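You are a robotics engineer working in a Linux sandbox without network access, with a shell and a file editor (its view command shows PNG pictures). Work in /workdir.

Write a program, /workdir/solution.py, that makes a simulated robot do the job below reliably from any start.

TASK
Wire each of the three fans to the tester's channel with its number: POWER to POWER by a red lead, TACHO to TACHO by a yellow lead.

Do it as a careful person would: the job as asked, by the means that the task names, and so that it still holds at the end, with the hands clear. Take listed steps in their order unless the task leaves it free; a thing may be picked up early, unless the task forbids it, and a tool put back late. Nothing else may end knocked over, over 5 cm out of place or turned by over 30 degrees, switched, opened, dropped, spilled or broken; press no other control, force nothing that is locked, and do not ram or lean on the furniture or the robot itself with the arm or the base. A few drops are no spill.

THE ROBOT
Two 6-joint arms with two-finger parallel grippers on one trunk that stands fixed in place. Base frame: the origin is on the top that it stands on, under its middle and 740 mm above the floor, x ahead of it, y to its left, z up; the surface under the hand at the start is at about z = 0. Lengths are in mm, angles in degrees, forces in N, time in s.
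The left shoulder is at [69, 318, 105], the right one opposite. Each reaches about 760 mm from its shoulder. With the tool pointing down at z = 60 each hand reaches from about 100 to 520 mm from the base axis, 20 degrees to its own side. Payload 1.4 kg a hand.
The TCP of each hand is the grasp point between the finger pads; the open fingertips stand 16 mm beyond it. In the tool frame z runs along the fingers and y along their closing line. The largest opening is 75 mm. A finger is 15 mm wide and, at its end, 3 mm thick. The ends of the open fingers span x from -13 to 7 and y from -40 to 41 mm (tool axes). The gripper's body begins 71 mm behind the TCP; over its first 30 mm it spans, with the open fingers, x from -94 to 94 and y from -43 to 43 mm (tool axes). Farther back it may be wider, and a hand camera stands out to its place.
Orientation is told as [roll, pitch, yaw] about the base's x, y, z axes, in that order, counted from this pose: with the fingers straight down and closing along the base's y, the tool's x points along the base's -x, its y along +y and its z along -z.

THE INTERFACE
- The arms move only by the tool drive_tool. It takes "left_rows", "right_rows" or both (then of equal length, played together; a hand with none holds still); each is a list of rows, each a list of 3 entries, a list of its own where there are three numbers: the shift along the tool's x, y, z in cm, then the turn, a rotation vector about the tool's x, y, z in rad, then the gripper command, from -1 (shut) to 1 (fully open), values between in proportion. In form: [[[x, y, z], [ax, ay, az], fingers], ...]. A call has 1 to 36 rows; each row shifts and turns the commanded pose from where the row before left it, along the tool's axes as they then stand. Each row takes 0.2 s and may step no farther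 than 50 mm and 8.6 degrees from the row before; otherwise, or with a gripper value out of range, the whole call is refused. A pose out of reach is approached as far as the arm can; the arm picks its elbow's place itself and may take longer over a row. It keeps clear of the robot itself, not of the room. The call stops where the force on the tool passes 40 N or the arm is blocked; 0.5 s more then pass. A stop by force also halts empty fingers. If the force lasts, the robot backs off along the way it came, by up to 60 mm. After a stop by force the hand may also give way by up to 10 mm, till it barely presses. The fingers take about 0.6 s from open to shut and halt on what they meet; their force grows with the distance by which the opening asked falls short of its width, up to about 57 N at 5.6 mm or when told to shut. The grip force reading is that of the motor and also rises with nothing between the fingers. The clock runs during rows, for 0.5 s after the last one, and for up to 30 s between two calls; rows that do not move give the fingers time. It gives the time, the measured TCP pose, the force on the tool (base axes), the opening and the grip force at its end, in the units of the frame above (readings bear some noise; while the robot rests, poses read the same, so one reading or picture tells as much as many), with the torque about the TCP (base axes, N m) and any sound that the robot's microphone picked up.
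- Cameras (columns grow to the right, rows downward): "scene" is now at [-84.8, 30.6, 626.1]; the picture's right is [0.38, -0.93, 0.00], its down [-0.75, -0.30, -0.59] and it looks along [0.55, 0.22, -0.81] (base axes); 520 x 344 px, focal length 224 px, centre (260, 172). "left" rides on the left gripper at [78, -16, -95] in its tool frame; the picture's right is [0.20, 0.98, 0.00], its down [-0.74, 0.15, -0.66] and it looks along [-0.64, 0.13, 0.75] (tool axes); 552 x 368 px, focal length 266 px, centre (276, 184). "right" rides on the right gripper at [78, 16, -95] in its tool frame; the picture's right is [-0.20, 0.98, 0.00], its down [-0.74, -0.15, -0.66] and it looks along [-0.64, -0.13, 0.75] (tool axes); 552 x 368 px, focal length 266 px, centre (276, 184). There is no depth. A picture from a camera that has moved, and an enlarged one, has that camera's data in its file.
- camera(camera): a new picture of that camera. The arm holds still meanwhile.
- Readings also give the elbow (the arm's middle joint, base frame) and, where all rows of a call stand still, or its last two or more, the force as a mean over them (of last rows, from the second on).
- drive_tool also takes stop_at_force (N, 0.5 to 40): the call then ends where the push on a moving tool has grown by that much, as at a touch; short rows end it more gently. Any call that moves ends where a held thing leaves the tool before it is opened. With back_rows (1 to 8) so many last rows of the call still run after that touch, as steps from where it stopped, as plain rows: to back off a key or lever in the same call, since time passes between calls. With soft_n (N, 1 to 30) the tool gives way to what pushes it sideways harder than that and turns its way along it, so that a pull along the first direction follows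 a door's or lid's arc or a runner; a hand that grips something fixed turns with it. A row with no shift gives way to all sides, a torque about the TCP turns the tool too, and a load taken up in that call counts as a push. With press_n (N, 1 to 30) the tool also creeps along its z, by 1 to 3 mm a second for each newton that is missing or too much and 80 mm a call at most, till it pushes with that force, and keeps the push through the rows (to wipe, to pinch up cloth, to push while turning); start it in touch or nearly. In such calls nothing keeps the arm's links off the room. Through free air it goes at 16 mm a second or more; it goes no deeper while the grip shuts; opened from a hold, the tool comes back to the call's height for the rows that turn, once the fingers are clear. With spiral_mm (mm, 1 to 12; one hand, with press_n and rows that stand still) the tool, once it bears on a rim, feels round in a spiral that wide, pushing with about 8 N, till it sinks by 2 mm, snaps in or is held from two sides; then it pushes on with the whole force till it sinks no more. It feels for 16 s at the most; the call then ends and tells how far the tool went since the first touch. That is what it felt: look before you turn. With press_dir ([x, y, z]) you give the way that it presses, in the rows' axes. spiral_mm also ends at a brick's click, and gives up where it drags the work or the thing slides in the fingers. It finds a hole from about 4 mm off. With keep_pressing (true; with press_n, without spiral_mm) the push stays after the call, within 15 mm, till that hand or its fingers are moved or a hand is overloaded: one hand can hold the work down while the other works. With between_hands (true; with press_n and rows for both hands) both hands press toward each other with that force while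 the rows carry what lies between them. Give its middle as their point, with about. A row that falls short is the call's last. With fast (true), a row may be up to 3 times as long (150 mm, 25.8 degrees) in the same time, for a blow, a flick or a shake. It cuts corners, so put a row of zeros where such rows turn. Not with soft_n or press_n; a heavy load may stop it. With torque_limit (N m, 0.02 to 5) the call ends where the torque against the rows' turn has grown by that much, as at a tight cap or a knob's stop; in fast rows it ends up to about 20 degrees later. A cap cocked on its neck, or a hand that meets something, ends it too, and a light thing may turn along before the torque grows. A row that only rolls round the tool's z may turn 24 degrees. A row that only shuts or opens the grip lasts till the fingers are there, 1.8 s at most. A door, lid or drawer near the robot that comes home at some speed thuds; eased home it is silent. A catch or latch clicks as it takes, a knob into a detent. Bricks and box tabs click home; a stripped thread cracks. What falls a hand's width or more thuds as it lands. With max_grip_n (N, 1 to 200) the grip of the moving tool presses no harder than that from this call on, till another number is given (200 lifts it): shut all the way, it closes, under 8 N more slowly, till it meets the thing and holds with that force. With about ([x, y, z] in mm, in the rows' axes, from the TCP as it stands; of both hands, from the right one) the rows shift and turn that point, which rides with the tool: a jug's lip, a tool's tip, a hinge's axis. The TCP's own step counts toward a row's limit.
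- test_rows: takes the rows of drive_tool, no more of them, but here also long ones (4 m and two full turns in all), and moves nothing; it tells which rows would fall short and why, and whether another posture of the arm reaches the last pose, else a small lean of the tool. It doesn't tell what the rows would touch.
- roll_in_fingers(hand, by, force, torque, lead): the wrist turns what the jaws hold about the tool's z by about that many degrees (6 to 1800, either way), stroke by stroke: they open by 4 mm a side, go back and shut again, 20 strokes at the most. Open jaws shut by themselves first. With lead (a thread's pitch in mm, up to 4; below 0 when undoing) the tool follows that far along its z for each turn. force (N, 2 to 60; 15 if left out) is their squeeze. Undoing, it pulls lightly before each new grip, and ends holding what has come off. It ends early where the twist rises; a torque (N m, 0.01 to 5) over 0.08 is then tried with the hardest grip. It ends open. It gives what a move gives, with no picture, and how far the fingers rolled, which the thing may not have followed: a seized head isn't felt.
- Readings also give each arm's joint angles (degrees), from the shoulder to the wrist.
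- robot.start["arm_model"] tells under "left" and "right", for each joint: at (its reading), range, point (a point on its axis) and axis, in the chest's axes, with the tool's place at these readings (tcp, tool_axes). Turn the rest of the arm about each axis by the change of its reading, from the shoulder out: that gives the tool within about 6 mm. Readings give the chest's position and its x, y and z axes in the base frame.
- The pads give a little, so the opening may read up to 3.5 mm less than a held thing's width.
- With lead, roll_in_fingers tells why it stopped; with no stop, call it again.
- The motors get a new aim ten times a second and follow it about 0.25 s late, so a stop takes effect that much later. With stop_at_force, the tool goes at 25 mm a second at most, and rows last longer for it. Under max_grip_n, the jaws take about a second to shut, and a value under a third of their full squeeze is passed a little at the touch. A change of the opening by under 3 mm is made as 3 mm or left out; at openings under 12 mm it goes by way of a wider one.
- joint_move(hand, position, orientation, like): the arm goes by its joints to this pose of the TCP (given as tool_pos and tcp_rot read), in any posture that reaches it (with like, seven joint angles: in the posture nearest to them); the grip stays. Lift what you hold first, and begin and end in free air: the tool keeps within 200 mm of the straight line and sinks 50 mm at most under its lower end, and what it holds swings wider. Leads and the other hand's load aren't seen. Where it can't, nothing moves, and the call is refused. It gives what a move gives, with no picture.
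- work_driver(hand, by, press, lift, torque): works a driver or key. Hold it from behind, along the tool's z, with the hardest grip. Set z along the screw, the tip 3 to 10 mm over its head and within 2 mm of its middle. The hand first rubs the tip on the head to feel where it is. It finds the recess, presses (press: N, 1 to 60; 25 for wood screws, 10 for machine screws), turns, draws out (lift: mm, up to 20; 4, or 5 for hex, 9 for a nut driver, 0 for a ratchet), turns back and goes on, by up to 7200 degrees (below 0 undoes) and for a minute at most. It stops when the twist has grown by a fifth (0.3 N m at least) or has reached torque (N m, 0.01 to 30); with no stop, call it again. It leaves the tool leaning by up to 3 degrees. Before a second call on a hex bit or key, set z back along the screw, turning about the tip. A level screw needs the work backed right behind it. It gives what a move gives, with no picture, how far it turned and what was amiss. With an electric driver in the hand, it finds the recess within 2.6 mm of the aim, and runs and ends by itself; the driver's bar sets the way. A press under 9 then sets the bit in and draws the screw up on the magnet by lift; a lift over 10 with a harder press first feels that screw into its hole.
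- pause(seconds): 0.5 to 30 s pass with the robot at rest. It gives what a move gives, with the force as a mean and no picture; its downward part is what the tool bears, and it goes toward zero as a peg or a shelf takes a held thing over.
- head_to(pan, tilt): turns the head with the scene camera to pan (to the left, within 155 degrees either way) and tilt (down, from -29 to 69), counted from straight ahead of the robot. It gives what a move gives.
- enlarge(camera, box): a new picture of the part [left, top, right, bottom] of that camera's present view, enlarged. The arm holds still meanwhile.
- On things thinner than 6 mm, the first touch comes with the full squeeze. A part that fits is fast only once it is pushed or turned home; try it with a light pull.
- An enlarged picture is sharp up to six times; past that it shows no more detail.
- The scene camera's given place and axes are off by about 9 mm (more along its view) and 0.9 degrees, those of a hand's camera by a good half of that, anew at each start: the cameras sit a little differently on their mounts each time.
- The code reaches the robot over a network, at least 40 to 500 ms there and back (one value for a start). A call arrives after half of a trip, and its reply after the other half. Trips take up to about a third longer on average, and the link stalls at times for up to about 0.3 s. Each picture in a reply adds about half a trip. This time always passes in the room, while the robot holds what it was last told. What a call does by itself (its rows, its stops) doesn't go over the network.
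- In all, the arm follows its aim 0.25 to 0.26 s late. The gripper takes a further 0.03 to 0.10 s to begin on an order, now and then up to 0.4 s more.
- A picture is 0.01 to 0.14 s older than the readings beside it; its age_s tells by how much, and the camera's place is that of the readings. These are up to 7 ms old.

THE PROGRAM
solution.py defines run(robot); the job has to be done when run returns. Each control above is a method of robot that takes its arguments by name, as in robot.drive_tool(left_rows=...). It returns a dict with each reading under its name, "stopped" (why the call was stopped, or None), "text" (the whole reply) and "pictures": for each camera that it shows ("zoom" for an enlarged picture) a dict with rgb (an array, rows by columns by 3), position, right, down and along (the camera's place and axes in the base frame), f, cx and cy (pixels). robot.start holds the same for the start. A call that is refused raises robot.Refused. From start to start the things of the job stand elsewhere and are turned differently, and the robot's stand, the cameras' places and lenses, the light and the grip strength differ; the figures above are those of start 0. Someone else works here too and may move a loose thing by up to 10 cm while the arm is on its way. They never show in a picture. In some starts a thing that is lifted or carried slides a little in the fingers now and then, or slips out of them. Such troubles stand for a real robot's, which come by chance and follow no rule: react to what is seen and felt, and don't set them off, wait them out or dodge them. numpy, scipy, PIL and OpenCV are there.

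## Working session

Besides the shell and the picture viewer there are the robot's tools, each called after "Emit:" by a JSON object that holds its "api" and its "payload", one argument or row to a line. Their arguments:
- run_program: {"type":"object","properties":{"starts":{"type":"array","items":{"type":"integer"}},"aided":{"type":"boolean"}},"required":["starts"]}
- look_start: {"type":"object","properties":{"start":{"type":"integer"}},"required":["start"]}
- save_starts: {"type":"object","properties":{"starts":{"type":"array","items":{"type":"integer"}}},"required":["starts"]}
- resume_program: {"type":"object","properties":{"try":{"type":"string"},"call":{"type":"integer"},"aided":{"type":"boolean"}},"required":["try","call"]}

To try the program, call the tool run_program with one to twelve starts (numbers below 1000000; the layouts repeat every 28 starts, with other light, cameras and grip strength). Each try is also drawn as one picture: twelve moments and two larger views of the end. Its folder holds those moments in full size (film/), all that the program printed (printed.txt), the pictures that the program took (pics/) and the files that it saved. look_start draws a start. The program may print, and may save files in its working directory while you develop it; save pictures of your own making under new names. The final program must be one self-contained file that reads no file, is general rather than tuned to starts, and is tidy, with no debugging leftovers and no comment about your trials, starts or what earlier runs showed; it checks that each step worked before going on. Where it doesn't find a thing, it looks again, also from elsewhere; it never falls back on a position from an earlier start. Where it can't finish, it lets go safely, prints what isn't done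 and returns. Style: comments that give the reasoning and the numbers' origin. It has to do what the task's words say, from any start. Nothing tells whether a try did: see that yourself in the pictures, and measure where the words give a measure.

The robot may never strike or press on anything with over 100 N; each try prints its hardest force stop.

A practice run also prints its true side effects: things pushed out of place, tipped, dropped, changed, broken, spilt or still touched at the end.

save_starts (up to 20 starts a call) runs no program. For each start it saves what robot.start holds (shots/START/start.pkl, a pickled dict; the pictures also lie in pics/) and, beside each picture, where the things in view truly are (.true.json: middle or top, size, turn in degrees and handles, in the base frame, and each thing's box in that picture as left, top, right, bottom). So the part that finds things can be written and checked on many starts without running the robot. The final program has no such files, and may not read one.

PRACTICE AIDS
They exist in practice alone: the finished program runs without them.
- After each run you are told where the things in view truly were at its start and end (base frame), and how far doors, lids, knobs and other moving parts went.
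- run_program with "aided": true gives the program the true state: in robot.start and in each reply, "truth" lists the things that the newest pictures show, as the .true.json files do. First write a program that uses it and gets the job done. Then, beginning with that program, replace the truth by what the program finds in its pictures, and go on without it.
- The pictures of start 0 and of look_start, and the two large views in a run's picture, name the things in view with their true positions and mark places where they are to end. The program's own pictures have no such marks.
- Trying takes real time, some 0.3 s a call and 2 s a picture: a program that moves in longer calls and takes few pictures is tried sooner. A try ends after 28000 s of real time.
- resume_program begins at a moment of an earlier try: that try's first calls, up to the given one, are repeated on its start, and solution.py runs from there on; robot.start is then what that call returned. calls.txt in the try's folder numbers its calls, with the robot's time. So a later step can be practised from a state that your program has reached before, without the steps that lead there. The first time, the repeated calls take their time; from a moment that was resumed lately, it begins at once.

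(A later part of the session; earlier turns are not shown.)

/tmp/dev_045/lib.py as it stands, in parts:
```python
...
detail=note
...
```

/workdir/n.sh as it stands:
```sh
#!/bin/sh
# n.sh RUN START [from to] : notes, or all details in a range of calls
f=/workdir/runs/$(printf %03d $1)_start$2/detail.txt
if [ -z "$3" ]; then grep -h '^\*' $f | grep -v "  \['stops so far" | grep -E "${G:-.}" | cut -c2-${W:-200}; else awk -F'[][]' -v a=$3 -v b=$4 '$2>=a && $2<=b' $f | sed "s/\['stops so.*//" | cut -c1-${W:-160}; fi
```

```bash
cd /workdir; W=260 ./n.sh 46 86 | head -100
```

```text
[16] survey 2 [r(204,265,7)@-109q100, r(158,280,8)@-110q100, r(12,219,7)@-97q100, r(-35,224,6)@-97q100, y(107,322,9)@-69q100, y(62,305,8)@-68q100]
[18] grasp r(-37,223,7)@-97q100 yaw 83 tilt/lean [-28.   0.]
[27] draw out to [ 15. 243.   7.] 120 80
[45] push y 140.0 p0 62 tilt -4 [1. 4. 0.] [26. -8. -6.] -> [-2.  0. 31.] 21
[68] insert ('fan', 2, 'red') yaw -30 tip [ 0.5 -0.  -1.7] 0.2 0 -> [  0.6  -0.1 -10. ] True
[81] survey 2 [r(204,264,7)@-110q95, r(52,231,6)@152q96, r(158,280,7)@-109q98]
[84] grasp r(49,228,13)@142/s22r9q92 yaw -34 tilt/lean [-5.  9.]
[109] push y 140.0 p0 61 tilt -4 [ 2.  3. -0.] [ 39. -12.  -9.] -> [-1. -0. 23.] 28
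[123] insert ('tester', 2, 'red') yaw 0 tip [ 0.1 -0.3 -0.8] 0.1 0 -> [ 0.1 -0.3 -9.6] True
[130] grasp y(58,306,9)@-69q100 yaw 110 tilt/lean [-28.  -1.]
[139] draw out to [ 15. 326.   7.] 120 60
[156] push y 140.0 p0 63 tilt -4 [1. 4. 0.] [22. -5. -5.] -> [-2.  0. 32.] 20
[170] insert ('fan', 1, 'yellow') yaw -30 tip [-0.3  0.1 -2.1] 0.1 0 -> [ -0.2   0.2 -13.5] True
[179] survey 1 [r(203,264,8)@-110q100, r(158,279,7)@-109q100, y(48,249,10)@141q100]
[181] grasp y(47,251,9)@142q100 yaw -38 tilt/lean [-0. -1.]
[205] push y 140.0 p0 91 tilt -10 [2. 2. 0.] [ 26. -11.  -6.] -> [-5.  0. 30.] 22
[221] insert ('tester', 1, 'yellow') yaw 0 tip [-0.5 -0.3 -1.3] 0.0 0 -> [  0.6   0.1 -14.1] True
[227] grasp r(154,282,9)@-109q100 yaw 69 tilt/lean [-10. -10.]
[236] draw out to [ 15. 378.   7.] 120 60
[253] push y 140.0 p0 79 tilt -10 [ 1.  2. -0.] [ 25. -11.  -6.] -> [-4.  0. 32.] 19
[267] insert ('fan', 1, 'red') yaw -30 tip [-0.2  0.2 -1.1] 0.1 0 -> [ 0.   0.2 -9.6] True
[276] survey 1 [r(64,256,8)@140q100]
[278] grasp r(63,258,8)@141q100 yaw -51 tilt/lean [-11.   2.]
[302] push y 140.0 p0 78 tilt -10 [ 2.  3. -0.] [ 32. -11.  -8.] -> [-4.  0. 31.] 24
[320] insert ('tester', 1, 'red') yaw 20 tip [ 0.   0.1 -0.8] 0.2 0 -> [-0.   0.1 -9.6] True
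[330] survey 2 [y(-75,-276,10)@96q100, y(-28,-272,10)@96q100, y(322,-228,10)@108q97, r(147,-304,8)@100q100, r(99,-314,7)@102q98, y(277,-244,9)@109q100]
[332] grasp y(-79,-276,10)@96q100 yaw -84 tilt/lean [ 0. -1.]
[341] draw out to [ -21. -218.    7.] -130 126
[357] push y -140.0 p0 91 tilt -10 [ 2.  4. -0.] [14. -4. -4.] -> [-4. -0. 31.] 17
[373] insert ('fan', 2, 'yellow') yaw 30 tip [ 0.2  0.2 -2.6] 0.6 0 -> [  0.4   0.1 -13.7] True
[382] survey 2 [y(48,-134,9)@-139q100, y(320,-227,9)@109q100, r(147,-303,7)@102q100, r(100,-313,7)@103q100, y(275,-243,9)@108q100]
[384] grasp y(48,-133,15)@-143/s26r12q80 yaw 27 tilt/lean [5. 7.]
[407] push y -140.0 p0 70 tilt -7 [2. 2. 0.] [ 26. -10.  -6.] -> [-2. -0. 23.] 16
[421] insert ('tester', 2, 'yellow') yaw 0 tip [-0.6 -0.8 -1. ] 0.2 0 -> [  0.   -0.  -13.7] True
[424] tow right [21, 4]
[443] cord [ 157. -361.    2.] yaw 102 tilt/lean [-20.   0.] 2.9
[443] draw out to [ -37. -286.    7.] -135 6
[455] survey 1 [r(71,-197,8)@22q96, y(277,-244,8)@109q100, y(322,-228,8)@109q100]
[458] grasp r(69,-199,9)@23q100 yaw -157 tilt/lean [-28.   0.]
[467] draw out to [ -37. -286.    7.] -135 66
[483] push y -140.0 p0 60 tilt -4 [2. 4. 0.] [22. -1. -5.] -> [-1. -0. 28.] 29
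[499] insert ('fan', 3, 'red') yaw 30 tip [-0.2  0.1 -0.5] 0.3 0 -> [ 0.   0.1 -9.4] True
[505] survey 1 [r(45,-219,7)@-164q100, y(276,-243,8)@109q100, y(321,-228,8)@110q100]
[507] grasp r(43,-222,9)@-164q100 yaw 16 tilt/lean [0. 2.]
[532] push y -140.0 p0 89 tilt -10 [ 2.  2. -0.] [ 25. -13.  -6.] -> [-3. -0. 30.] 23
[546] insert ('tester', 3, 'red') yaw 0 tip [ 0.   0.1 -0.9] 0.2 0 -> [ 0.   0.1 -9.8] True
[549] tow right [999, 16]
[563] cord [ 294. -352.    2.] yaw 121 tilt/lean [-20. -10.] 2.7
[563] draw out to [ -52. -322.    7.] -140 7
[579] survey 1 [y(50,-161,8)@76q88, y(81,-139,7)@69q88]
[582] grasp y(80,-138,9)@70q94 yaw -122 tilt/lean [-28.   0.]
[590] TROUBLE the yellow plug has left the fingers
[590] EXC 
[600] survey 1 [y(80,-127,8)@67q85]
[602] grasp y(78,-125,8)@65q93 yaw -115 tilt/lean [-28.  -1.]
[611] draw out to [ -52. -322.    7.] -140 67
[626] push y -140.0 p0 69 tilt -7 [2. 4. 0.] [14. -1. -4.] -> [-3. -0. 24.] 25
[647] insert ('fan', 3, 'yellow') yaw 30 tip [-0.3 -0.3 -0.1] 0.4 0 -> [ -0.6  -0.4 -10.7] False
[647] rocking
[649] drive l t1330.0 [ 129. -165.   68.] yaw 28 tilt 29 F[0.6, -0.9, 1.2] w13.0 {'stop_at_force': 0.5} stopped in row 2 (left hand): the force on the tool changed by as much as was asked; the commanded pose now li 
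[659] inspect 2 f3y[4.9 2.4]
[666] survey 1 [y(68,-162,18)@-117/s32r35q83]
[672] grasp y(68,-160,17)@-116/s33r16q92 yaw 16 tilt/lean [ 12. -27.]
[680] TROUBLE missed the yellow plug
[680] EXC 
[684] drive l t1391.2 [  43. -201.  203.] yaw 64 tilt -7 F[2.5, -2.6, -0.3] w75.0   ['heard=pop']
[692] survey 2 [y(73,-169,7)@-114q87, y(44,-132,9)@63q71]
[694] grasp y(70,-170,10)@-111/s-20r2q61 yaw 61 tilt/lean [ -7. -21.]
[700] drive l t1417.5 [  73. -162.   42.] yaw 49 tilt -9 F[3.9, -1.6, 0.5] w20.4 {'max_grip_n': 20} stopped in row 1 (left hand): the force on the tool passed its limit at 40 N (the readings are from after the  
[702] TROUBLE missed the yellow plug
[702] EXC 
[727] inspect 4 f2r[-0.7] t2r[-0.2] f1y[0.] t1y[0.8] f1r[0.9] t1r[-0.4] f2y[0.8] t2y[-0.2] f3r[1.7] t3r[2.3] f3y[inf inf]
[732] survey 1 [y(76,-170,8)@-120q80]
[732] tow left [999, 999]
[738] TROUBLE the yellow plug isn't where it was seen
[738] EXC 
[746] survey 1 [y(75,-168,7)@-114q82, y(53,-126,7)@78q91]
[746] tow left [21, 16]
[748] TROUBLE the yellow cord isn't where it was expected
[748] EXC 
[754] survey 1 [y(73,-170,8)@-115q94, y(51,-126,9)@74q73]
[754] tow left [21, 16]
[756] TROUBLE the yellow cord isn't where it was expected
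[756] EXC 
[761] survey 1 [y(73,-169,7)@-115q76, y(51,-126,8)@74q74]
[761] tow left [20, 16]
[763] TROUBLE the yellow cord isn't where it was expected
[763] EXC 
[768] survey 1 [y(73,-170,7)@-115q85, y(51,-126,8)@75q72]
[768] tow left [21, 16]
[770] TROUBLE the yellow cord isn't where it was expected
[770] EXC 
[792] inspect 4 f2r[-0.3] t2r[-0.9] f1y[-0.2] t1y[0.1] f1r[0.8] t1r[-0.7] f2y[0.6] t2y[-0.6] f3r[1.4] t3r[2.4]
[813] survey 6 []
[833] survey 6 [y(73,-169,7)@-116q89, y(51,-125,8)@76q83]
[833] tow left [21, 16]
[835] TROUBLE the yellow cord isn't where it was expected
[835] EXC 
[840] survey 1 [y(73,-169,8)@-115q93, y(51,-126,8)@74q74]
[840] tow left [21, 16]
```

```bash
cd /workdir; W=200 ./n.sh 46 87 297 364; cat ls.py
```

```text
[297] hold [-4.7 -0.1 32. ] 33 0.97
*[297] push y 140.0 p0 93 tilt -10 [ 3.  2. -0.] [ 30. -12.  -8.] -> [-5. -0. 32.] 33
[298] drive r t748.7 [ 53. 141. 100.] yaw 0 tilt 20 F[2.4, 1.2, 1.0] w13.0 {'max_grip_n': 60}  
[299] drive r t753.0 [120. 172. 108.] yaw -30 tilt 33 F[-1.1, -0.7, -1.3] w13.0   
[300] orient True
[301] drive r t755.9 [122. 172.  97.] yaw -30 tilt 33 F[0.0, 0.2, 0.6] w13.0   
[302] hold [-4.4 -0.1 31.4] 32 0.91
[303] orient True
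[304] drive r t759.7 [123. 172.  87.] yaw -31 tilt 33 F[-0.9, -0.1, 0.0] w13.0   
[305] orient True
[306] drive r t762.4 [123. 171.  80.] yaw -30 tilt 32 F[-1.4, -0.2, -0.7] w13.0   
[307] orient True
[308] drive r t764.7 [122. 171.  79.] yaw -30 tilt 31 F[-1.2, 0.5, 1.5] w13.0   
[309] orient True
[309] set in [-0.5  0.2 -0.7]
[310] drive r t772.0 [120. 172.  71.] yaw -29 tilt 35 F[0.5, 0.9, -0.6] w13.0 {'press_n': 25, 'spiral_mm': 4} stopped in row 10 (right hand): it sank and bears again, or is held from two sides; the co
[311] orient True
*[311] insert ('fan', 1, 'red') yaw -30 tip [-0.5  0.2 -0.7] 0.4 0 -> [-0.9  0.4 -7.1] False
*[311] rocking
[312] drive r t779.6 [121. 171.  59.] yaw -27 tilt 36 F[-15.2, -1.9, 27.4] w13.0 {'press_n': 25}  ['heard=snap']
*[313] drive r t781.1 [121. 171.  70.] yaw -27 tilt 37 F[-1.2, -0.3, 4.0] w13.0 {'stop_at_force': 0.5} stopped in row 2 (right hand): the force on the tool changed by as much as was asked; the command
[314] orient True
[315] drive r t783.3 [122. 170.  66.] yaw -27 tilt 37 F[-1.6, -0.3, 2.5] w26.0   
[316] drive r t787.1 [ 82. 190. 127.] yaw -26 tilt 36 F[0.7, 0.2, -1.6] w26.0   
[317] joint r t788.5 [ 81. 191. 138.] yaw -26 tilt 37 F[2.4, 2.1, 0.4] w26.0 {'hand': 'right', 'position': [354.4557021824271, -103.78033426989069, 146.29574218472086], 'orientation': [7.6993543163532
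[318] drive r t791.6 [ -8. 229. 241.] yaw -47 tilt 24 F[0.8, 0.8, 0.7] w74.9   
[319] orient True
[320] proud ('fan', 1, 'red') 3.2 0.71
[321] drive r t796.7 [-28. 136. 238.] yaw -35 tilt 17 F[0.0, 1.1, 1.3] w74.9   
[322] orient True
[323] proud ('fan', 1, 'red') 2.7 0.97
*[323] inspect 2 f1r[3.2 2.7]
[324] drive r t804.2 [ 96. 187. 148.] yaw -30 tilt 20 F[0.9, 0.3, 0.6] w26.3   
[325] orient True
[326] drive r t809.0 [124. 170. 102.] yaw -30 tilt 21 F[-0.2, 1.3, 1.5] w26.3   
[327] orient True
[328] drive r t812.4 [136. 164.  76.] yaw -30 tilt 20 F[-0.7, 0.2, 0.3] w26.3   
[329] orient True
[330] drive r t814.8 [134. 164.  73.] yaw -30 tilt 20 F[2.3, 0.9, 1.9] w26.3   
[331] drive r t816.2 [136. 165.  73.] yaw -30 tilt 20 F[0.1, 0.0, 0.5] w13.0 {'max_grip_n': 60}  
*[332] drive r t821.2 [133. 164. 114.] yaw -30 tilt 19 F[-0.1, -0.4, -1.2] w13.0   ['heard=pop']
*[332] unplugged ('fan', 1, 'red') 13.0
*[332] draw out to [ 15. 378.   7.] 120 111
[333] drive r t829.0 [ 95. 248. 365.] yaw 38 tilt 54 F[0.6, -0.2, -1.6] w13.0   
[334] drive r t833.6 [-34. 383. 368.] yaw 66 tilt 55 F[0.8, 0.4, -0.2] w13.0   
[335] drive r t839.3 [-28. 367. 217.] yaw 64 tilt 45 F[0.4, 1.4, 0.7] w13.0   
[336] hold [ 3.4 -0.1 25. ] 21 0.84
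[337] drive r t846.8 [ 51. 140. 100.] yaw 0 tilt 20 F[1.5, 0.2, 0.9] w13.0   
[338] drive r t848.0 [ 51. 140. 100.] yaw 0 tilt 20 F[0.9, 0.5, 0.0] w13.0 {'max_grip_n': 60}  
[339] drive r t852.0 [134. 165. 109.] yaw -30 tilt 21 F[-1.8, -1.1, -1.7] w13.0   
[340] orient True
[341] drive r t855.0 [136. 163.  97.] yaw -30 tilt 21 F[-0.8, 0.4, 1.2] w13.0   
[342] hold [ 4.   0.2 23.8] 19 0.79
[343] orient True
[344] drive r t858.6 [137. 163.  86.] yaw -31 tilt 20 F[1.0, -0.2, -0.4] w13.0   
[345] orient True
[346] drive r t861.2 [136. 163.  80.] yaw -31 tilt 19 F[-0.4, 1.4, -1.2] w13.0   
[347] orient True
[348] drive r t863.5 [136. 163.  78.] yaw -30 tilt 19 F[-5.6, -1.7, -0.5] w13.0   
[349] orient True
[349] set in [-0.6  0.8 -0.8]
[350] drive r t882.0 [136. 164.  70.] yaw -29 tilt 19 F[-7.5, -1.5, 13.0] w13.0 {'press_n': 25, 'spiral_mm': 4}  ['the right tool went since the first touch=[0.2, 0.5, -4.6]']
*[351] drive r t883.4 [136. 164.  73.] yaw -29 tilt 19 F[1.1, 1.3, 0.8] w13.0 {'stop_at_force': 0.5} stopped in row 2 (right hand): the force on the tool changed by as much as was asked; the commanded
[352] orient True
*[352] insert ('fan', 1, 'red') yaw -30 tip [-0.6  0.8 -0.8] 0.4 0 -> [-0.8  0.8 -5.7] False
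*[352] rocking
[353] drive r t890.4 [134. 162.  72.] yaw -29 tilt 20 F[2.1, 0.2, 2.4] w13.0 {'press_n': 25} stopped in row 27 (right hand): the force on the tool passed its limit at 40 N (the readings are from after
[354] orient True
[355] drive r t892.6 [134. 162.  69.] yaw -29 tilt 20 F[1.0, 0.4, 2.0] w26.0   
[356] drive r t896.4 [ 95. 184. 128.] yaw -28 tilt 19 F[0.1, -1.1, -0.9] w26.0   
[357] joint r t897.8 [ 95. 184. 140.] yaw -29 tilt 20 F[-3.4, -2.0, -4.0] w26.0 {'hand': 'right', 'position': [370.5003841866558, -112.49404036976142, 149.73899792099098], 'orientation': [10.036626198
[358] drive r t901.7 [-19. 152. 248.] yaw 3 tilt 26 F[0.0, -0.2, 0.5] w74.9   
[359] orient True
[360] proud ('fan', 1, 'red') 2.5 0.85
[361] drive r t906.4 [  8.  65. 242.] yaw 13 tilt 24 F[-0.3, 1.4, -0.1] w74.9   
[362] orient True
[363] proud ('fan', 1, 'red') 1.9 0.91
*[363] inspect 2 f1r[2.5 1.9]
[364] drive r t914.6 [ 83. 124. 221.] yaw -69 tilt -36 F[-0.4, 1.3, -0.8] w74.9   
# ls.py RUN  START:call,call,a-b[ START:...]  cols scale ; call "s" = all scene snapshots, "e" = last snapshot
import os; os.path.exists('/workdir/view/a.png') and os.remove('/workdir/view/a.png')
exec(open('/workdir/dev/lib.py').read())
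n=int(sys.argv[1]); ims=[]; cols=int(sys.argv[-2]); sc=float(sys.argv[-1])
for spec in sys.argv[2:-2]:
    ss,calls=spec.split(':')
    for s in ([ss] if ss else sorted(int(d.split('start')[1]) for d in glob.glob(f'/workdir/runs/{n:03d}_start*'))):
        L=log(n,s)
        for c in calls.split(','):
            if c=='s': P=[p for p in L if p['cam']=='scene']
            elif c=='e': P=[p for p in L if p['cam']=='scene'][-1:]
            elif '-' in c: a,b=map(int,c.split('-')); P=[p for p in L if a<=p['n']<=b]
            else: P=[p for p in L if p['n']>=int(c)][:1]
            ims+=[tile(p['rgb'],f"s{s} [{p['n']}]",sc) for p in P]
sheet(ims,cols); print(len(ims))
```

```bash
cd /workdir; python3 ls.py 46 87:300,302,305,309,311,320,323,342,349,352,360,363 3 1; W=200 ./n.sh 46 87 720 748
```

```text
12
[720] drive r t1728.9 [ -14. -126.   73.] yaw -0 tilt 19 F[-0.1, -0.1, 2.1] w26.0   
[721] drive r t1732.6 [ -59. -125.  138.] yaw -0 tilt 18 F[1.5, 0.5, -1.0] w26.0   
[723] joint r t1735.4 [ -60. -126.  141.] yaw -0 tilt 19 F[-1.0, 1.1, -2.7] w26.0 {'hand': 'right', 'position': [217.16400859358498, -442.736646504433, 150.12835511650465], 'orientation': [-1.42319924
[724] drive r t1741.6 [  38. -127.  240.] yaw 82 tilt 17 F[-0.4, -1.7, 1.1] w74.9   
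[725] orient True
[726] proud ('tester', 2, 'red') 0.7 0.98
[727] proud ('tester', 1, 'yellow') 0.6 1.0
[728] proud ('tester', 1, 'red') 0.3 1.0
[729] proud ('fan', 2, 'yellow') 0.4 1.0
[730] proud ('tester', 2, 'yellow') 0.3 0.99
[731] proud ('fan', 3, 'red') 1.3 0.99
[732] proud ('tester', 3, 'red') -0.1 1.0
[733] drive r t1755.6 [ 52.  28. 214.] yaw -27 tilt 12 F[-0.7, -0.1, -0.2] w74.9   
[734] orient True
[735] proud ('fan', 2, 'red') 0.1 0.99
[736] proud ('fan', 1, 'yellow') 1.5 0.69
[737] proud ('tester', 3, 'yellow') 0.1 0.99
[738] drive r t1763.1 [-19. -60. 247.] yaw 22 tilt 22 F[0.1, 0.9, -0.5] w74.9   
[739] orient True
[740] proud ('fan', 1, 'yellow') 1.0 0.72
[741] proud ('fan', 1, 'red') 3.4 0.95
[742] proud ('fan', 3, 'yellow') 0.6 0.84
[743] drive r t1771.3 [ 46.  27. 244.] yaw 99 tilt 14 F[-1.2, -0.3, -2.2] w74.9   
[744] orient True
[745] proud ('fan', 1, 'red') 2.3 0.93
*[745] inspect 4 f2r[0.1] t2r[0.7] f1y[1.] t1y[0.6] f1r[3.4 2.3] t1r[0.3] f2y[0.4] t2y[0.3] f3r[1.3] t3r[-0.1] f3y[0.6] t3y[0.1]
[746] drive r t1779.1 [-87.   7. 188.] yaw 4 tilt 15 F[0.5, -0.4, 1.1] w74.9   
[747] drive r t1784.9 [-207. -108.  187.] yaw -89 tilt 15 F[0.4, -0.9, 0.2] w74.9   
```

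View /workdir/view/a.png

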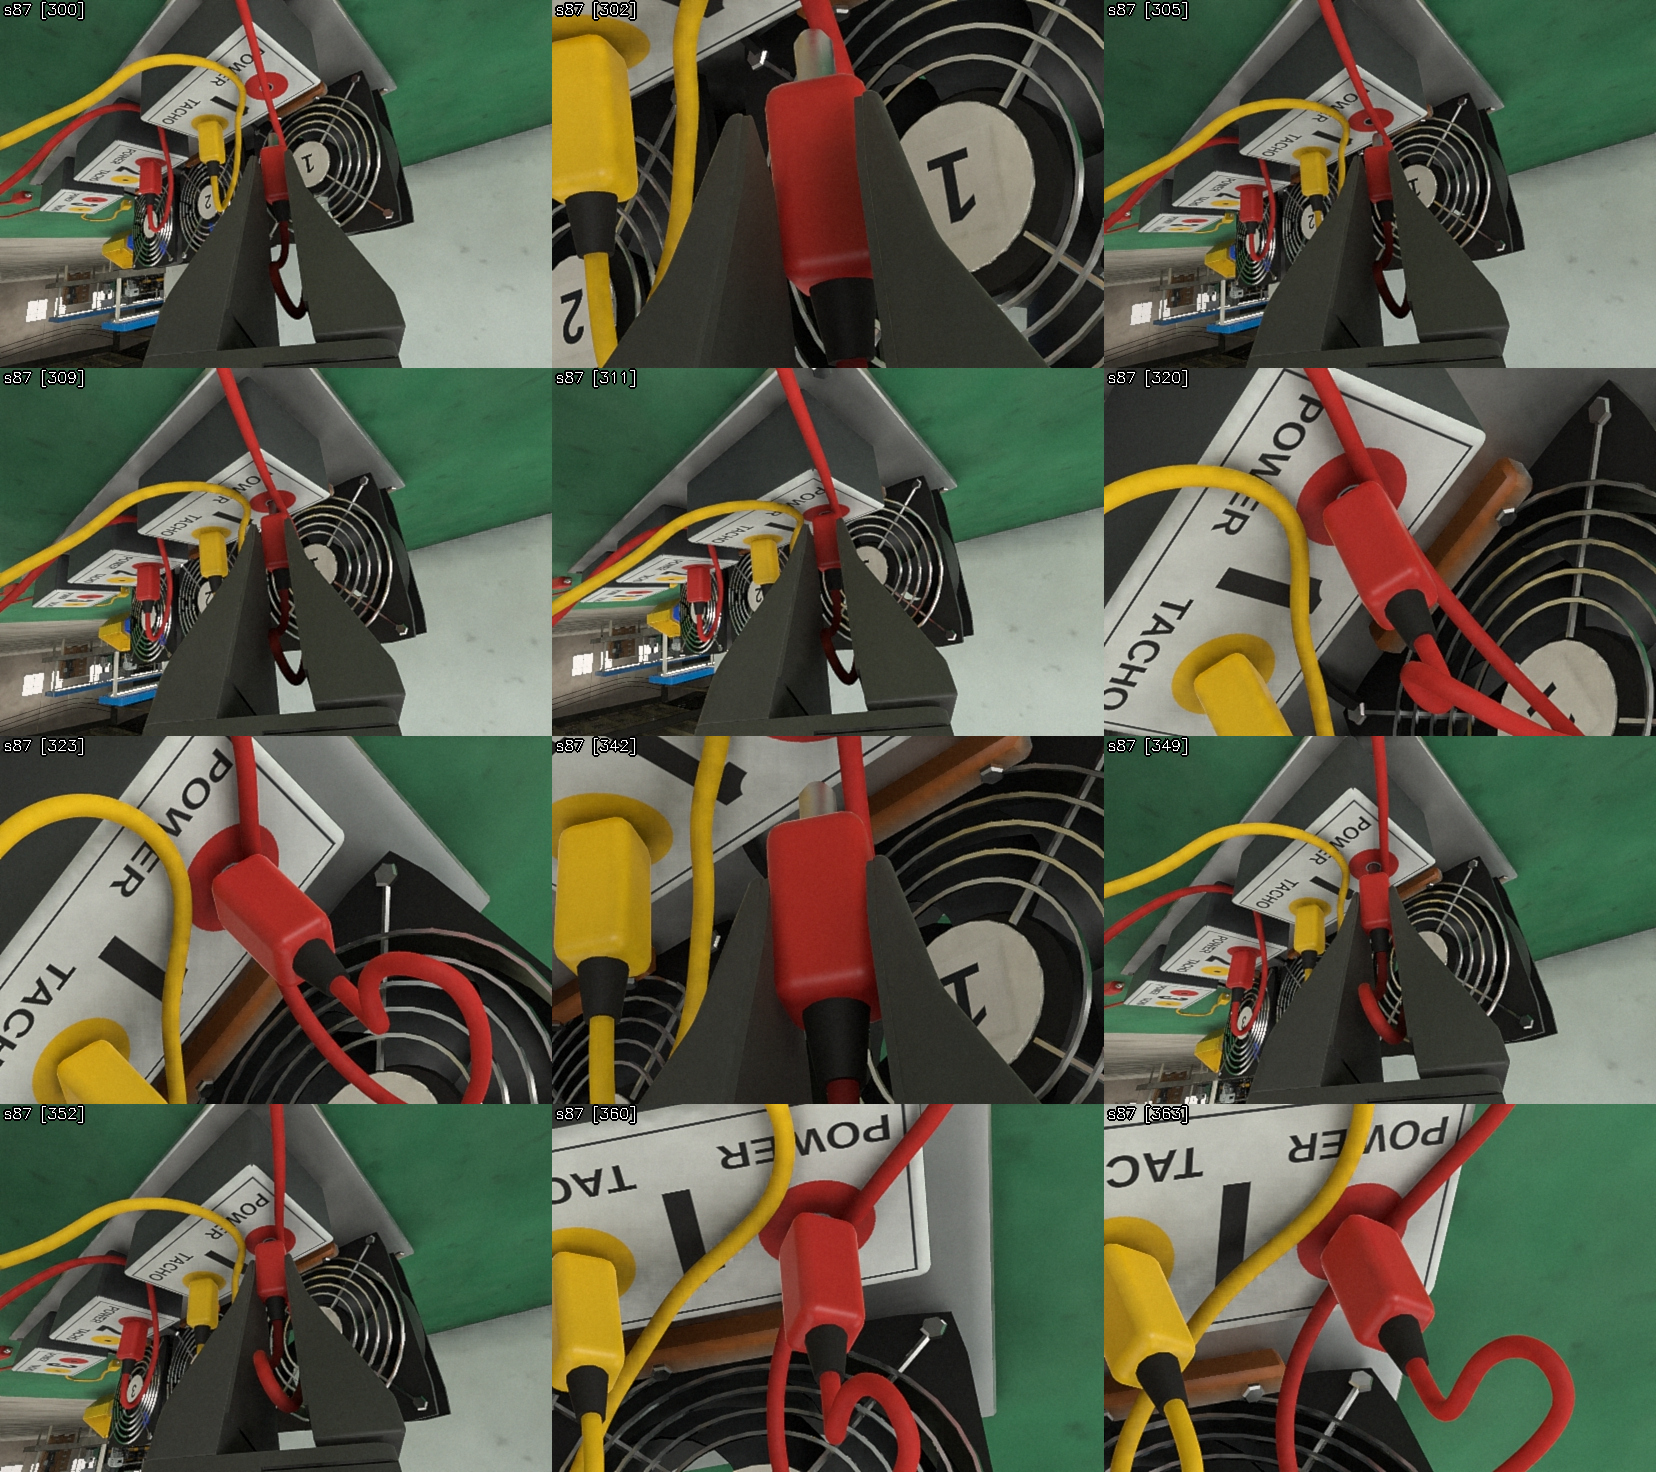

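```bash
cd /workdir; ls runs/046_start86; python3 ls.py 46 86:546,579,600,611,626,645,647,655-659,666,680,692,746,748 3 1; W=200 ./n.sh 46 86 640 662
```

```text
calls.txt
detail.txt
film
film.png
log.pkl
pics
printed.txt
solution.py
16
[640] orient True
[641] drive l t1313.4 [ 130. -169.   82.] yaw 30 tilt 24 F[0.1, -0.5, 0.9] w13.0   
[642] orient True
[643] drive l t1315.1 [ 130. -167.   82.] yaw 30 tilt 24 F[0.2, -0.7, 1.0] w13.0   
[644] drive l t1316.6 [ 129. -167.   80.] yaw 30 tilt 24 F[-1.1, 1.1, 0.5] w13.0   
[645] orient True
[645] set in [-0.3 -0.3 -0.1]
[646] drive l t1321.9 [ 128. -166.   69.] yaw 30 tilt 26 F[0.6, 0.6, -0.3] w13.0 {'press_n': 25, 'spiral_mm': 4} stopped in row 10 (left hand): it sank and bears again, or is held from two sides; the 
[647] orient True
*[647] insert ('fan', 3, 'yellow') yaw 30 tip [-0.3 -0.3 -0.1] 0.4 0 -> [ -0.6  -0.4 -10.7] False
*[647] rocking
[648] drive l t1328.8 [ 128. -166.   61.] yaw 28 tilt 28 F[-10.0, 3.7, 25.5] w13.0 {'press_n': 25}  ['heard=snap']
*[649] drive l t1330.0 [ 129. -165.   68.] yaw 28 tilt 29 F[0.6, -0.9, 1.2] w13.0 {'stop_at_force': 0.5} stopped in row 2 (left hand): the force on the tool changed by as much as was asked; the comman
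[650] orient True
[651] drive l t1331.5 [ 129. -166.   67.] yaw 28 tilt 29 F[-1.6, 1.1, 1.5] w26.0   
[652] drive l t1335.0 [  90. -187.  127.] yaw 28 tilt 28 F[1.0, -2.4, 0.0] w26.0   
[653] joint l t1336.1 [  89. -186.  135.] yaw 28 tilt 29 F[2.5, -2.7, 1.2] w26.0 {'hand': 'left', 'position': [367.4254209458515, 9.394539777529436, 138.7161107983546], 'orientation': [-3.293858059219
[654] drive l t1339.7 [  -2. -151.  234.] yaw -3 tilt 26 F[1.9, -1.6, 1.8] w75.0   
[655] orient True
[656] proud ('fan', 3, 'yellow') 4.9 0.97
[657] drive l t1343.2 [ 24. -71. 230.] yaw -13 tilt 24 F[-1.5, 0.3, -3.5] w75.0   
[658] orient True
[659] proud ('fan', 3, 'yellow') 2.4 0.96
*[659] inspect 2 f3y[4.9 2.4]
[660] drive l t1349.6 [  63. -227.  219.] yaw 64 tilt -10 F[-2.0, 1.9, -0.8] w75.0   
[661] orient True
[662] doubt 0.42 y(157,-35,14)@50/s10r2q40
```

View /workdir/view/a.png

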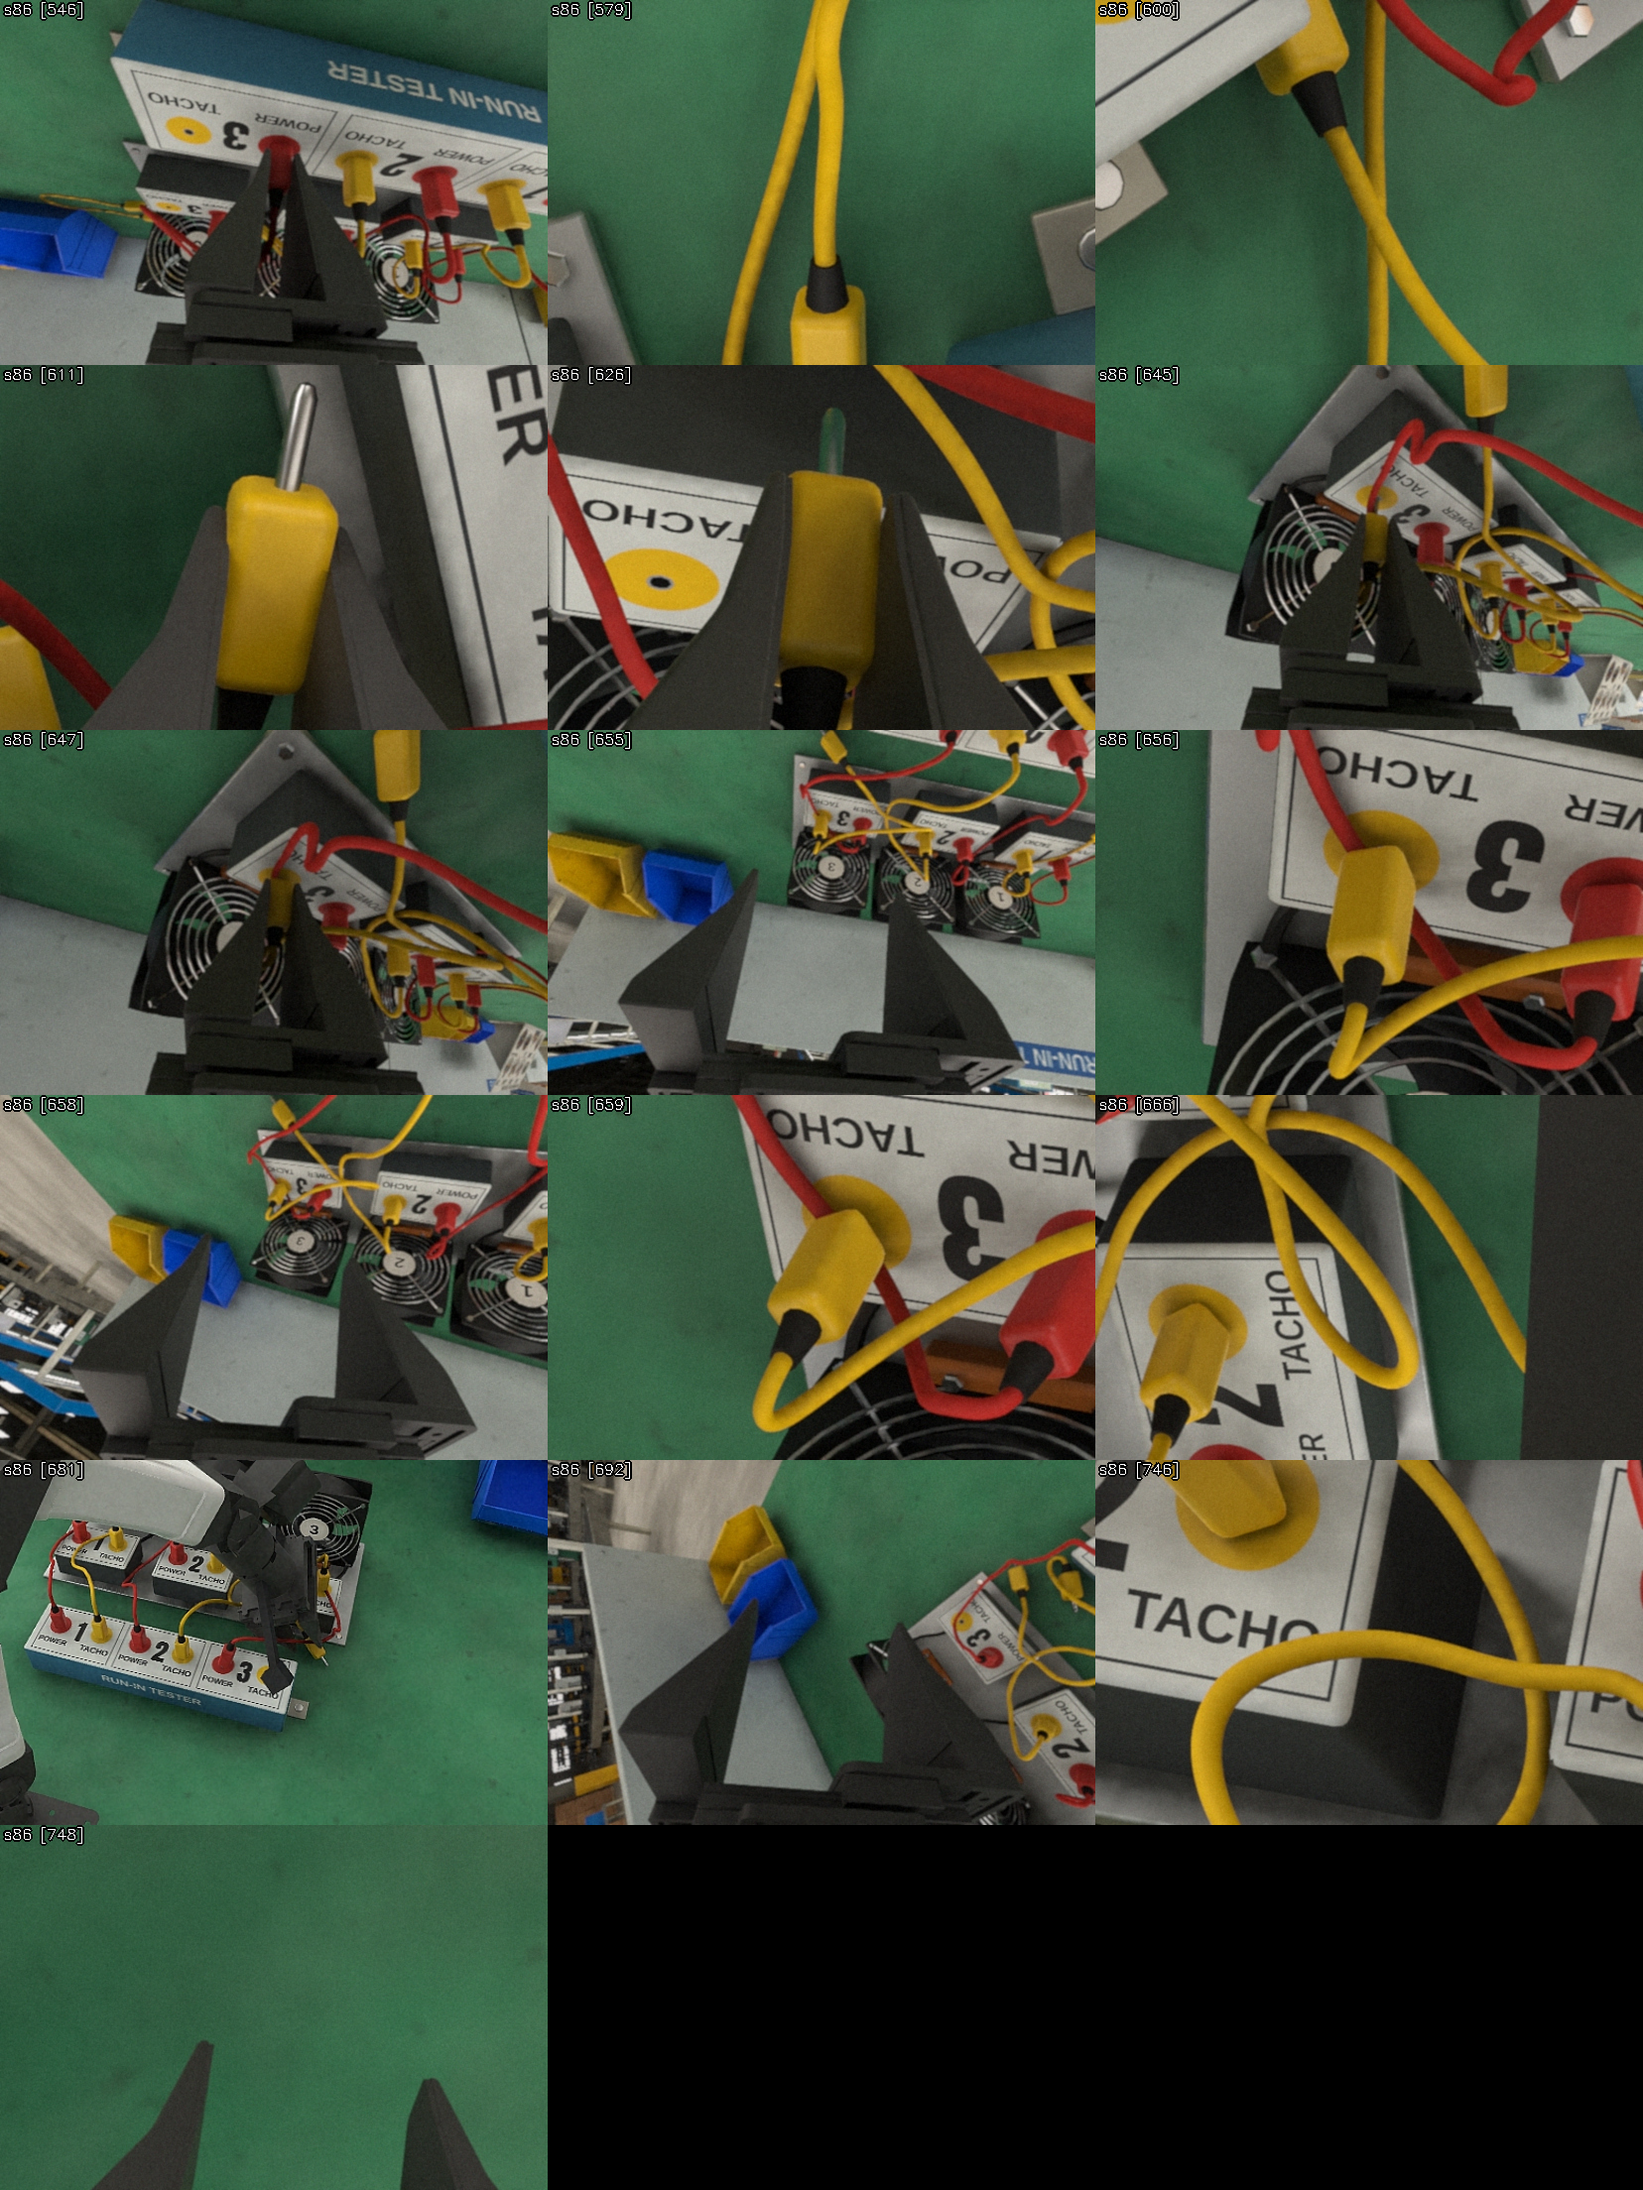

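```bash
cd /workdir; cat dev/lib.py; python3 - <<'EOF'
import glob,re,numpy as np,collections
H=[]
for f in sorted(glob.glob('runs/0[34]*_start*/detail.txt')):
    run=int(f.split('/')[1][:3])
    if run<39: continue
    for l in open(f):
        if l.startswith('*') and ' inspect ' in l:
            for j,h in re.findall(r'([ft]\d[ry])\[([^\]]*)\]',l):
                h=[float(x) for x in h.split()]
                if h: H.append((f[5:-11],l.split()[0],j,h))
first=np.array([h[3][0] for h in H]); first=first[np.isfinite(first)]
print(len(first),np.histogram(first,np.arange(-2,6.1,.5)))
for h in H:
    if h[3][0]>1.55: print(h)
EOF
```

```text
import glob,pickle,time,sys
for _f in sorted(glob.glob('/workdir/dev/p[0-9]_*.py')): exec(compile(open(_f).read(),_f,'exec'))
def note(*a,**k): print(*a)
detail=note
class Pic(dict):
    def __missing__(s,k):
        if k!='rgb': raise KeyError(k)
        return cv2.imdecode(s['jpg'],1)[...,::-1].copy()
def log(n,s='*'):
    d=glob.glob(f'/workdir/runs/{n:03d}_start{s}')[0]
    return [Pic(p,dir=d) for p in pickle.load(open(d+'/log.pkl','rb'))]
def pic(n,s,call): return next(p for p in log(n,s) if p['n']>=call)
def view_of(p): return View(p,Pose(*p['pose']))
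def tool_of(p,h=None):
    r=p['r']; h=h or p['cam']; return Pose(r[h+'_tool_pos'],Rotation.from_euler('xyz',r[h+'_tcp_rot'],degrees=True).as_matrix()@DOWN)
np.set_printoptions(suppress=True,linewidth=200)
def sheet(ims,cols,path='/workdir/view/a.png'):
    ims=list(ims)
    while len(ims)%cols: ims.append(ims[0]*0)
    cv2.imwrite(path,np.vstack([np.hstack(ims[i:i+cols]) for i in range(0,len(ims),cols)])[...,::-1])
def tile(im,text,sc):
    im=cv2.resize(np.asarray(im,'u1'),(int(552*sc),int(368*sc)),interpolation=cv2.INTER_AREA).copy(); cv2.putText(im,text,(3,14),0,.5,(0,0,0),3); cv2.putText(im,text,(3,14),0,.5,(255,255,255),1); return im
def draw_plug(im,v,pose,col=(0,255,255)):
    for sh in (BODY_SHAPE,RELIEF_SHAPE):
        cv2.polylines(im,[(cv2.convexHull(v.project(pose(sh)).astype('f4'))*16).astype('i4')],True,col,1,cv2.LINE_AA,4)
def fake_arm(n,s,call,side=None):
    "an Arm as it was at a picture of a run"
    p=next(p for p in log(n,s) if p['n']>=call and 'station' in p)
    rig=Rig.__new__(Rig); rig.reply=p['r']; rig.seated=dict.fromkeys(p['seated'],0); rig.snaps=rig.pops=0; rig.proud={}
    a=Arm.__new__(Arm); a.rig=rig; a.side=side or p['cam']; a.errors=p['errors'].copy(); a.errors[6:]=0; rig.station=Pose(*p['station'])
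    a.mount=Pose(*p['mount']); a.held=p['held'] and Pose(*p['held']); a.opening=30; a.aim=a.read
    q=next(q for q in log(n,s) if q['cam']==a.side and q['f']<300); a.lens=View(q,a.mount)
    return a
def arm_at(n,s,call,side):
    "an Arm at any picture (also a scene snapshot)"
    L=log(n,s); prev=[p for p in L if p['n']<=call and 'station' in p and p['cam']==side][-1]
    a=fake_arm(n,s,prev['n'],side); p=next(p for p in L if p['n']>=call); a.rig.reply=p['r']; a.aim=a.read
    a.rig.seated=dict.fromkeys([q for q in L if q['n']<=call and 'seated' in q][-1]['seated'],0); a.opening=max(p['r'][side+'_width'],0)
    return a
def _repr(self):
    roll = (np.degrees(np.arctan2(self.pose.R[2, 1], self.pose.R[2, 0])) + 45) % 90 - 45
    odd = f"/s{-np.degrees(np.arcsin(self.axis[2])):.0f}r{roll:.0f}" if abs(self.axis[2]) > .1 or abs(roll) > 6 else ""
    return f"{self.colour[0]}({','.join(str(int(v)) for v in self.p.round())})@{heading(self.axis):.0f}{odd}q{self.quality * 100:.0f}"
Plug.__repr__=_repr
640 (array([  2,  20,  58, 126, 179, 136,  81,  17,   9,   7,   3,   0,   0,
         1,   0,   1]), array([-2. , -1.5, -1. , -0.5,  0. ,  0.5,  1. ,  1.5,  2. ,  2.5,  3. ,
        3.5,  4. ,  4.5,  5. ,  5.5,  6. ]))
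('039_start28', '*[690]', 'f3r', [inf, -1.3])
('039_start35', '*[669]', 'f3r', [2.3])
('039_start39', '*[652]', 't3r', [2.5])
('039_start41', '*[868]', 't2r', [1.6])
('043_start29', '*[673]', 't2r', [2.5, -0.2])
('043_start50', '*[686]', 't3r', [2.6, 0.4])
('043_start52', '*[681]', 't3r', [2.8, 1.1])
('043_start55', '*[703]', 't3r', [2.4])
('043_start57', '*[241]', 'f2r', [inf, inf])
('043_start57', '*[241]', 't2r', [5.8, 5.0])
('043_start57', '*[602]', 't1y', [1.7])
('043_start57', '*[602]', 't1r', [inf, inf])
('043_start57', '*[602]', 'f2r', [1.6])
('043_start64', '*[737]', 't2y', [1.6])
('044_start61', '*[742]', 'f1r', [3.0, 0.7])
('044_start63', '*[669]', 'f3r', [1.6])
('044_start68', '*[708]', 'f1y', [1.9])
('044_start68', '*[708]', 'f1r', [1.8])
('044_start70', '*[644]', 't3r', [inf, inf])
('044_start85', '*[1054]', 't3r', [1.8])
('046_start75', '*[723]', 'f1r', [2.2])
('046_start76', '*[675]', 'f3r', [2.6, 1.5])
('046_start78', '*[716]', 'f1y', [1.7])
('046_start78', '*[716]', 'f2y', [1.6])
('046_start78', '*[716]', 'f3r', [1.6])
('046_start78', '*[716]', 'f3y', [2.0])
('046_start86', '*[659]', 'f3y', [4.9, 2.4])
('046_start86', '*[727]', 'f3r', [1.7])
('046_start86', '*[727]', 't3r', [2.3])
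('046_start86', '*[727]', 'f3y', [inf, inf])
('046_start86', '*[792]', 't3r', [2.4])
('046_start86', '*[900]', 't3r', [2.3])
('046_start86', '*[1007]', 'f1r', [1.7])
('046_start86', '*[1007]', 't3r', [2.3])
('046_start86', '*[1115]', 't3r', [2.5, 2.5])
('046_start87', '*[323]', 'f1r', [3.2, 2.7])
('046_start87', '*[363]', 'f1r', [2.5, 1.9])
('046_start87', '*[745]', 'f1r', [3.4, 2.3])
('046_start89', '*[655]', 'f1r', [2.3])
('046_start98', '*[855]', 'f3r', [1.9])
```

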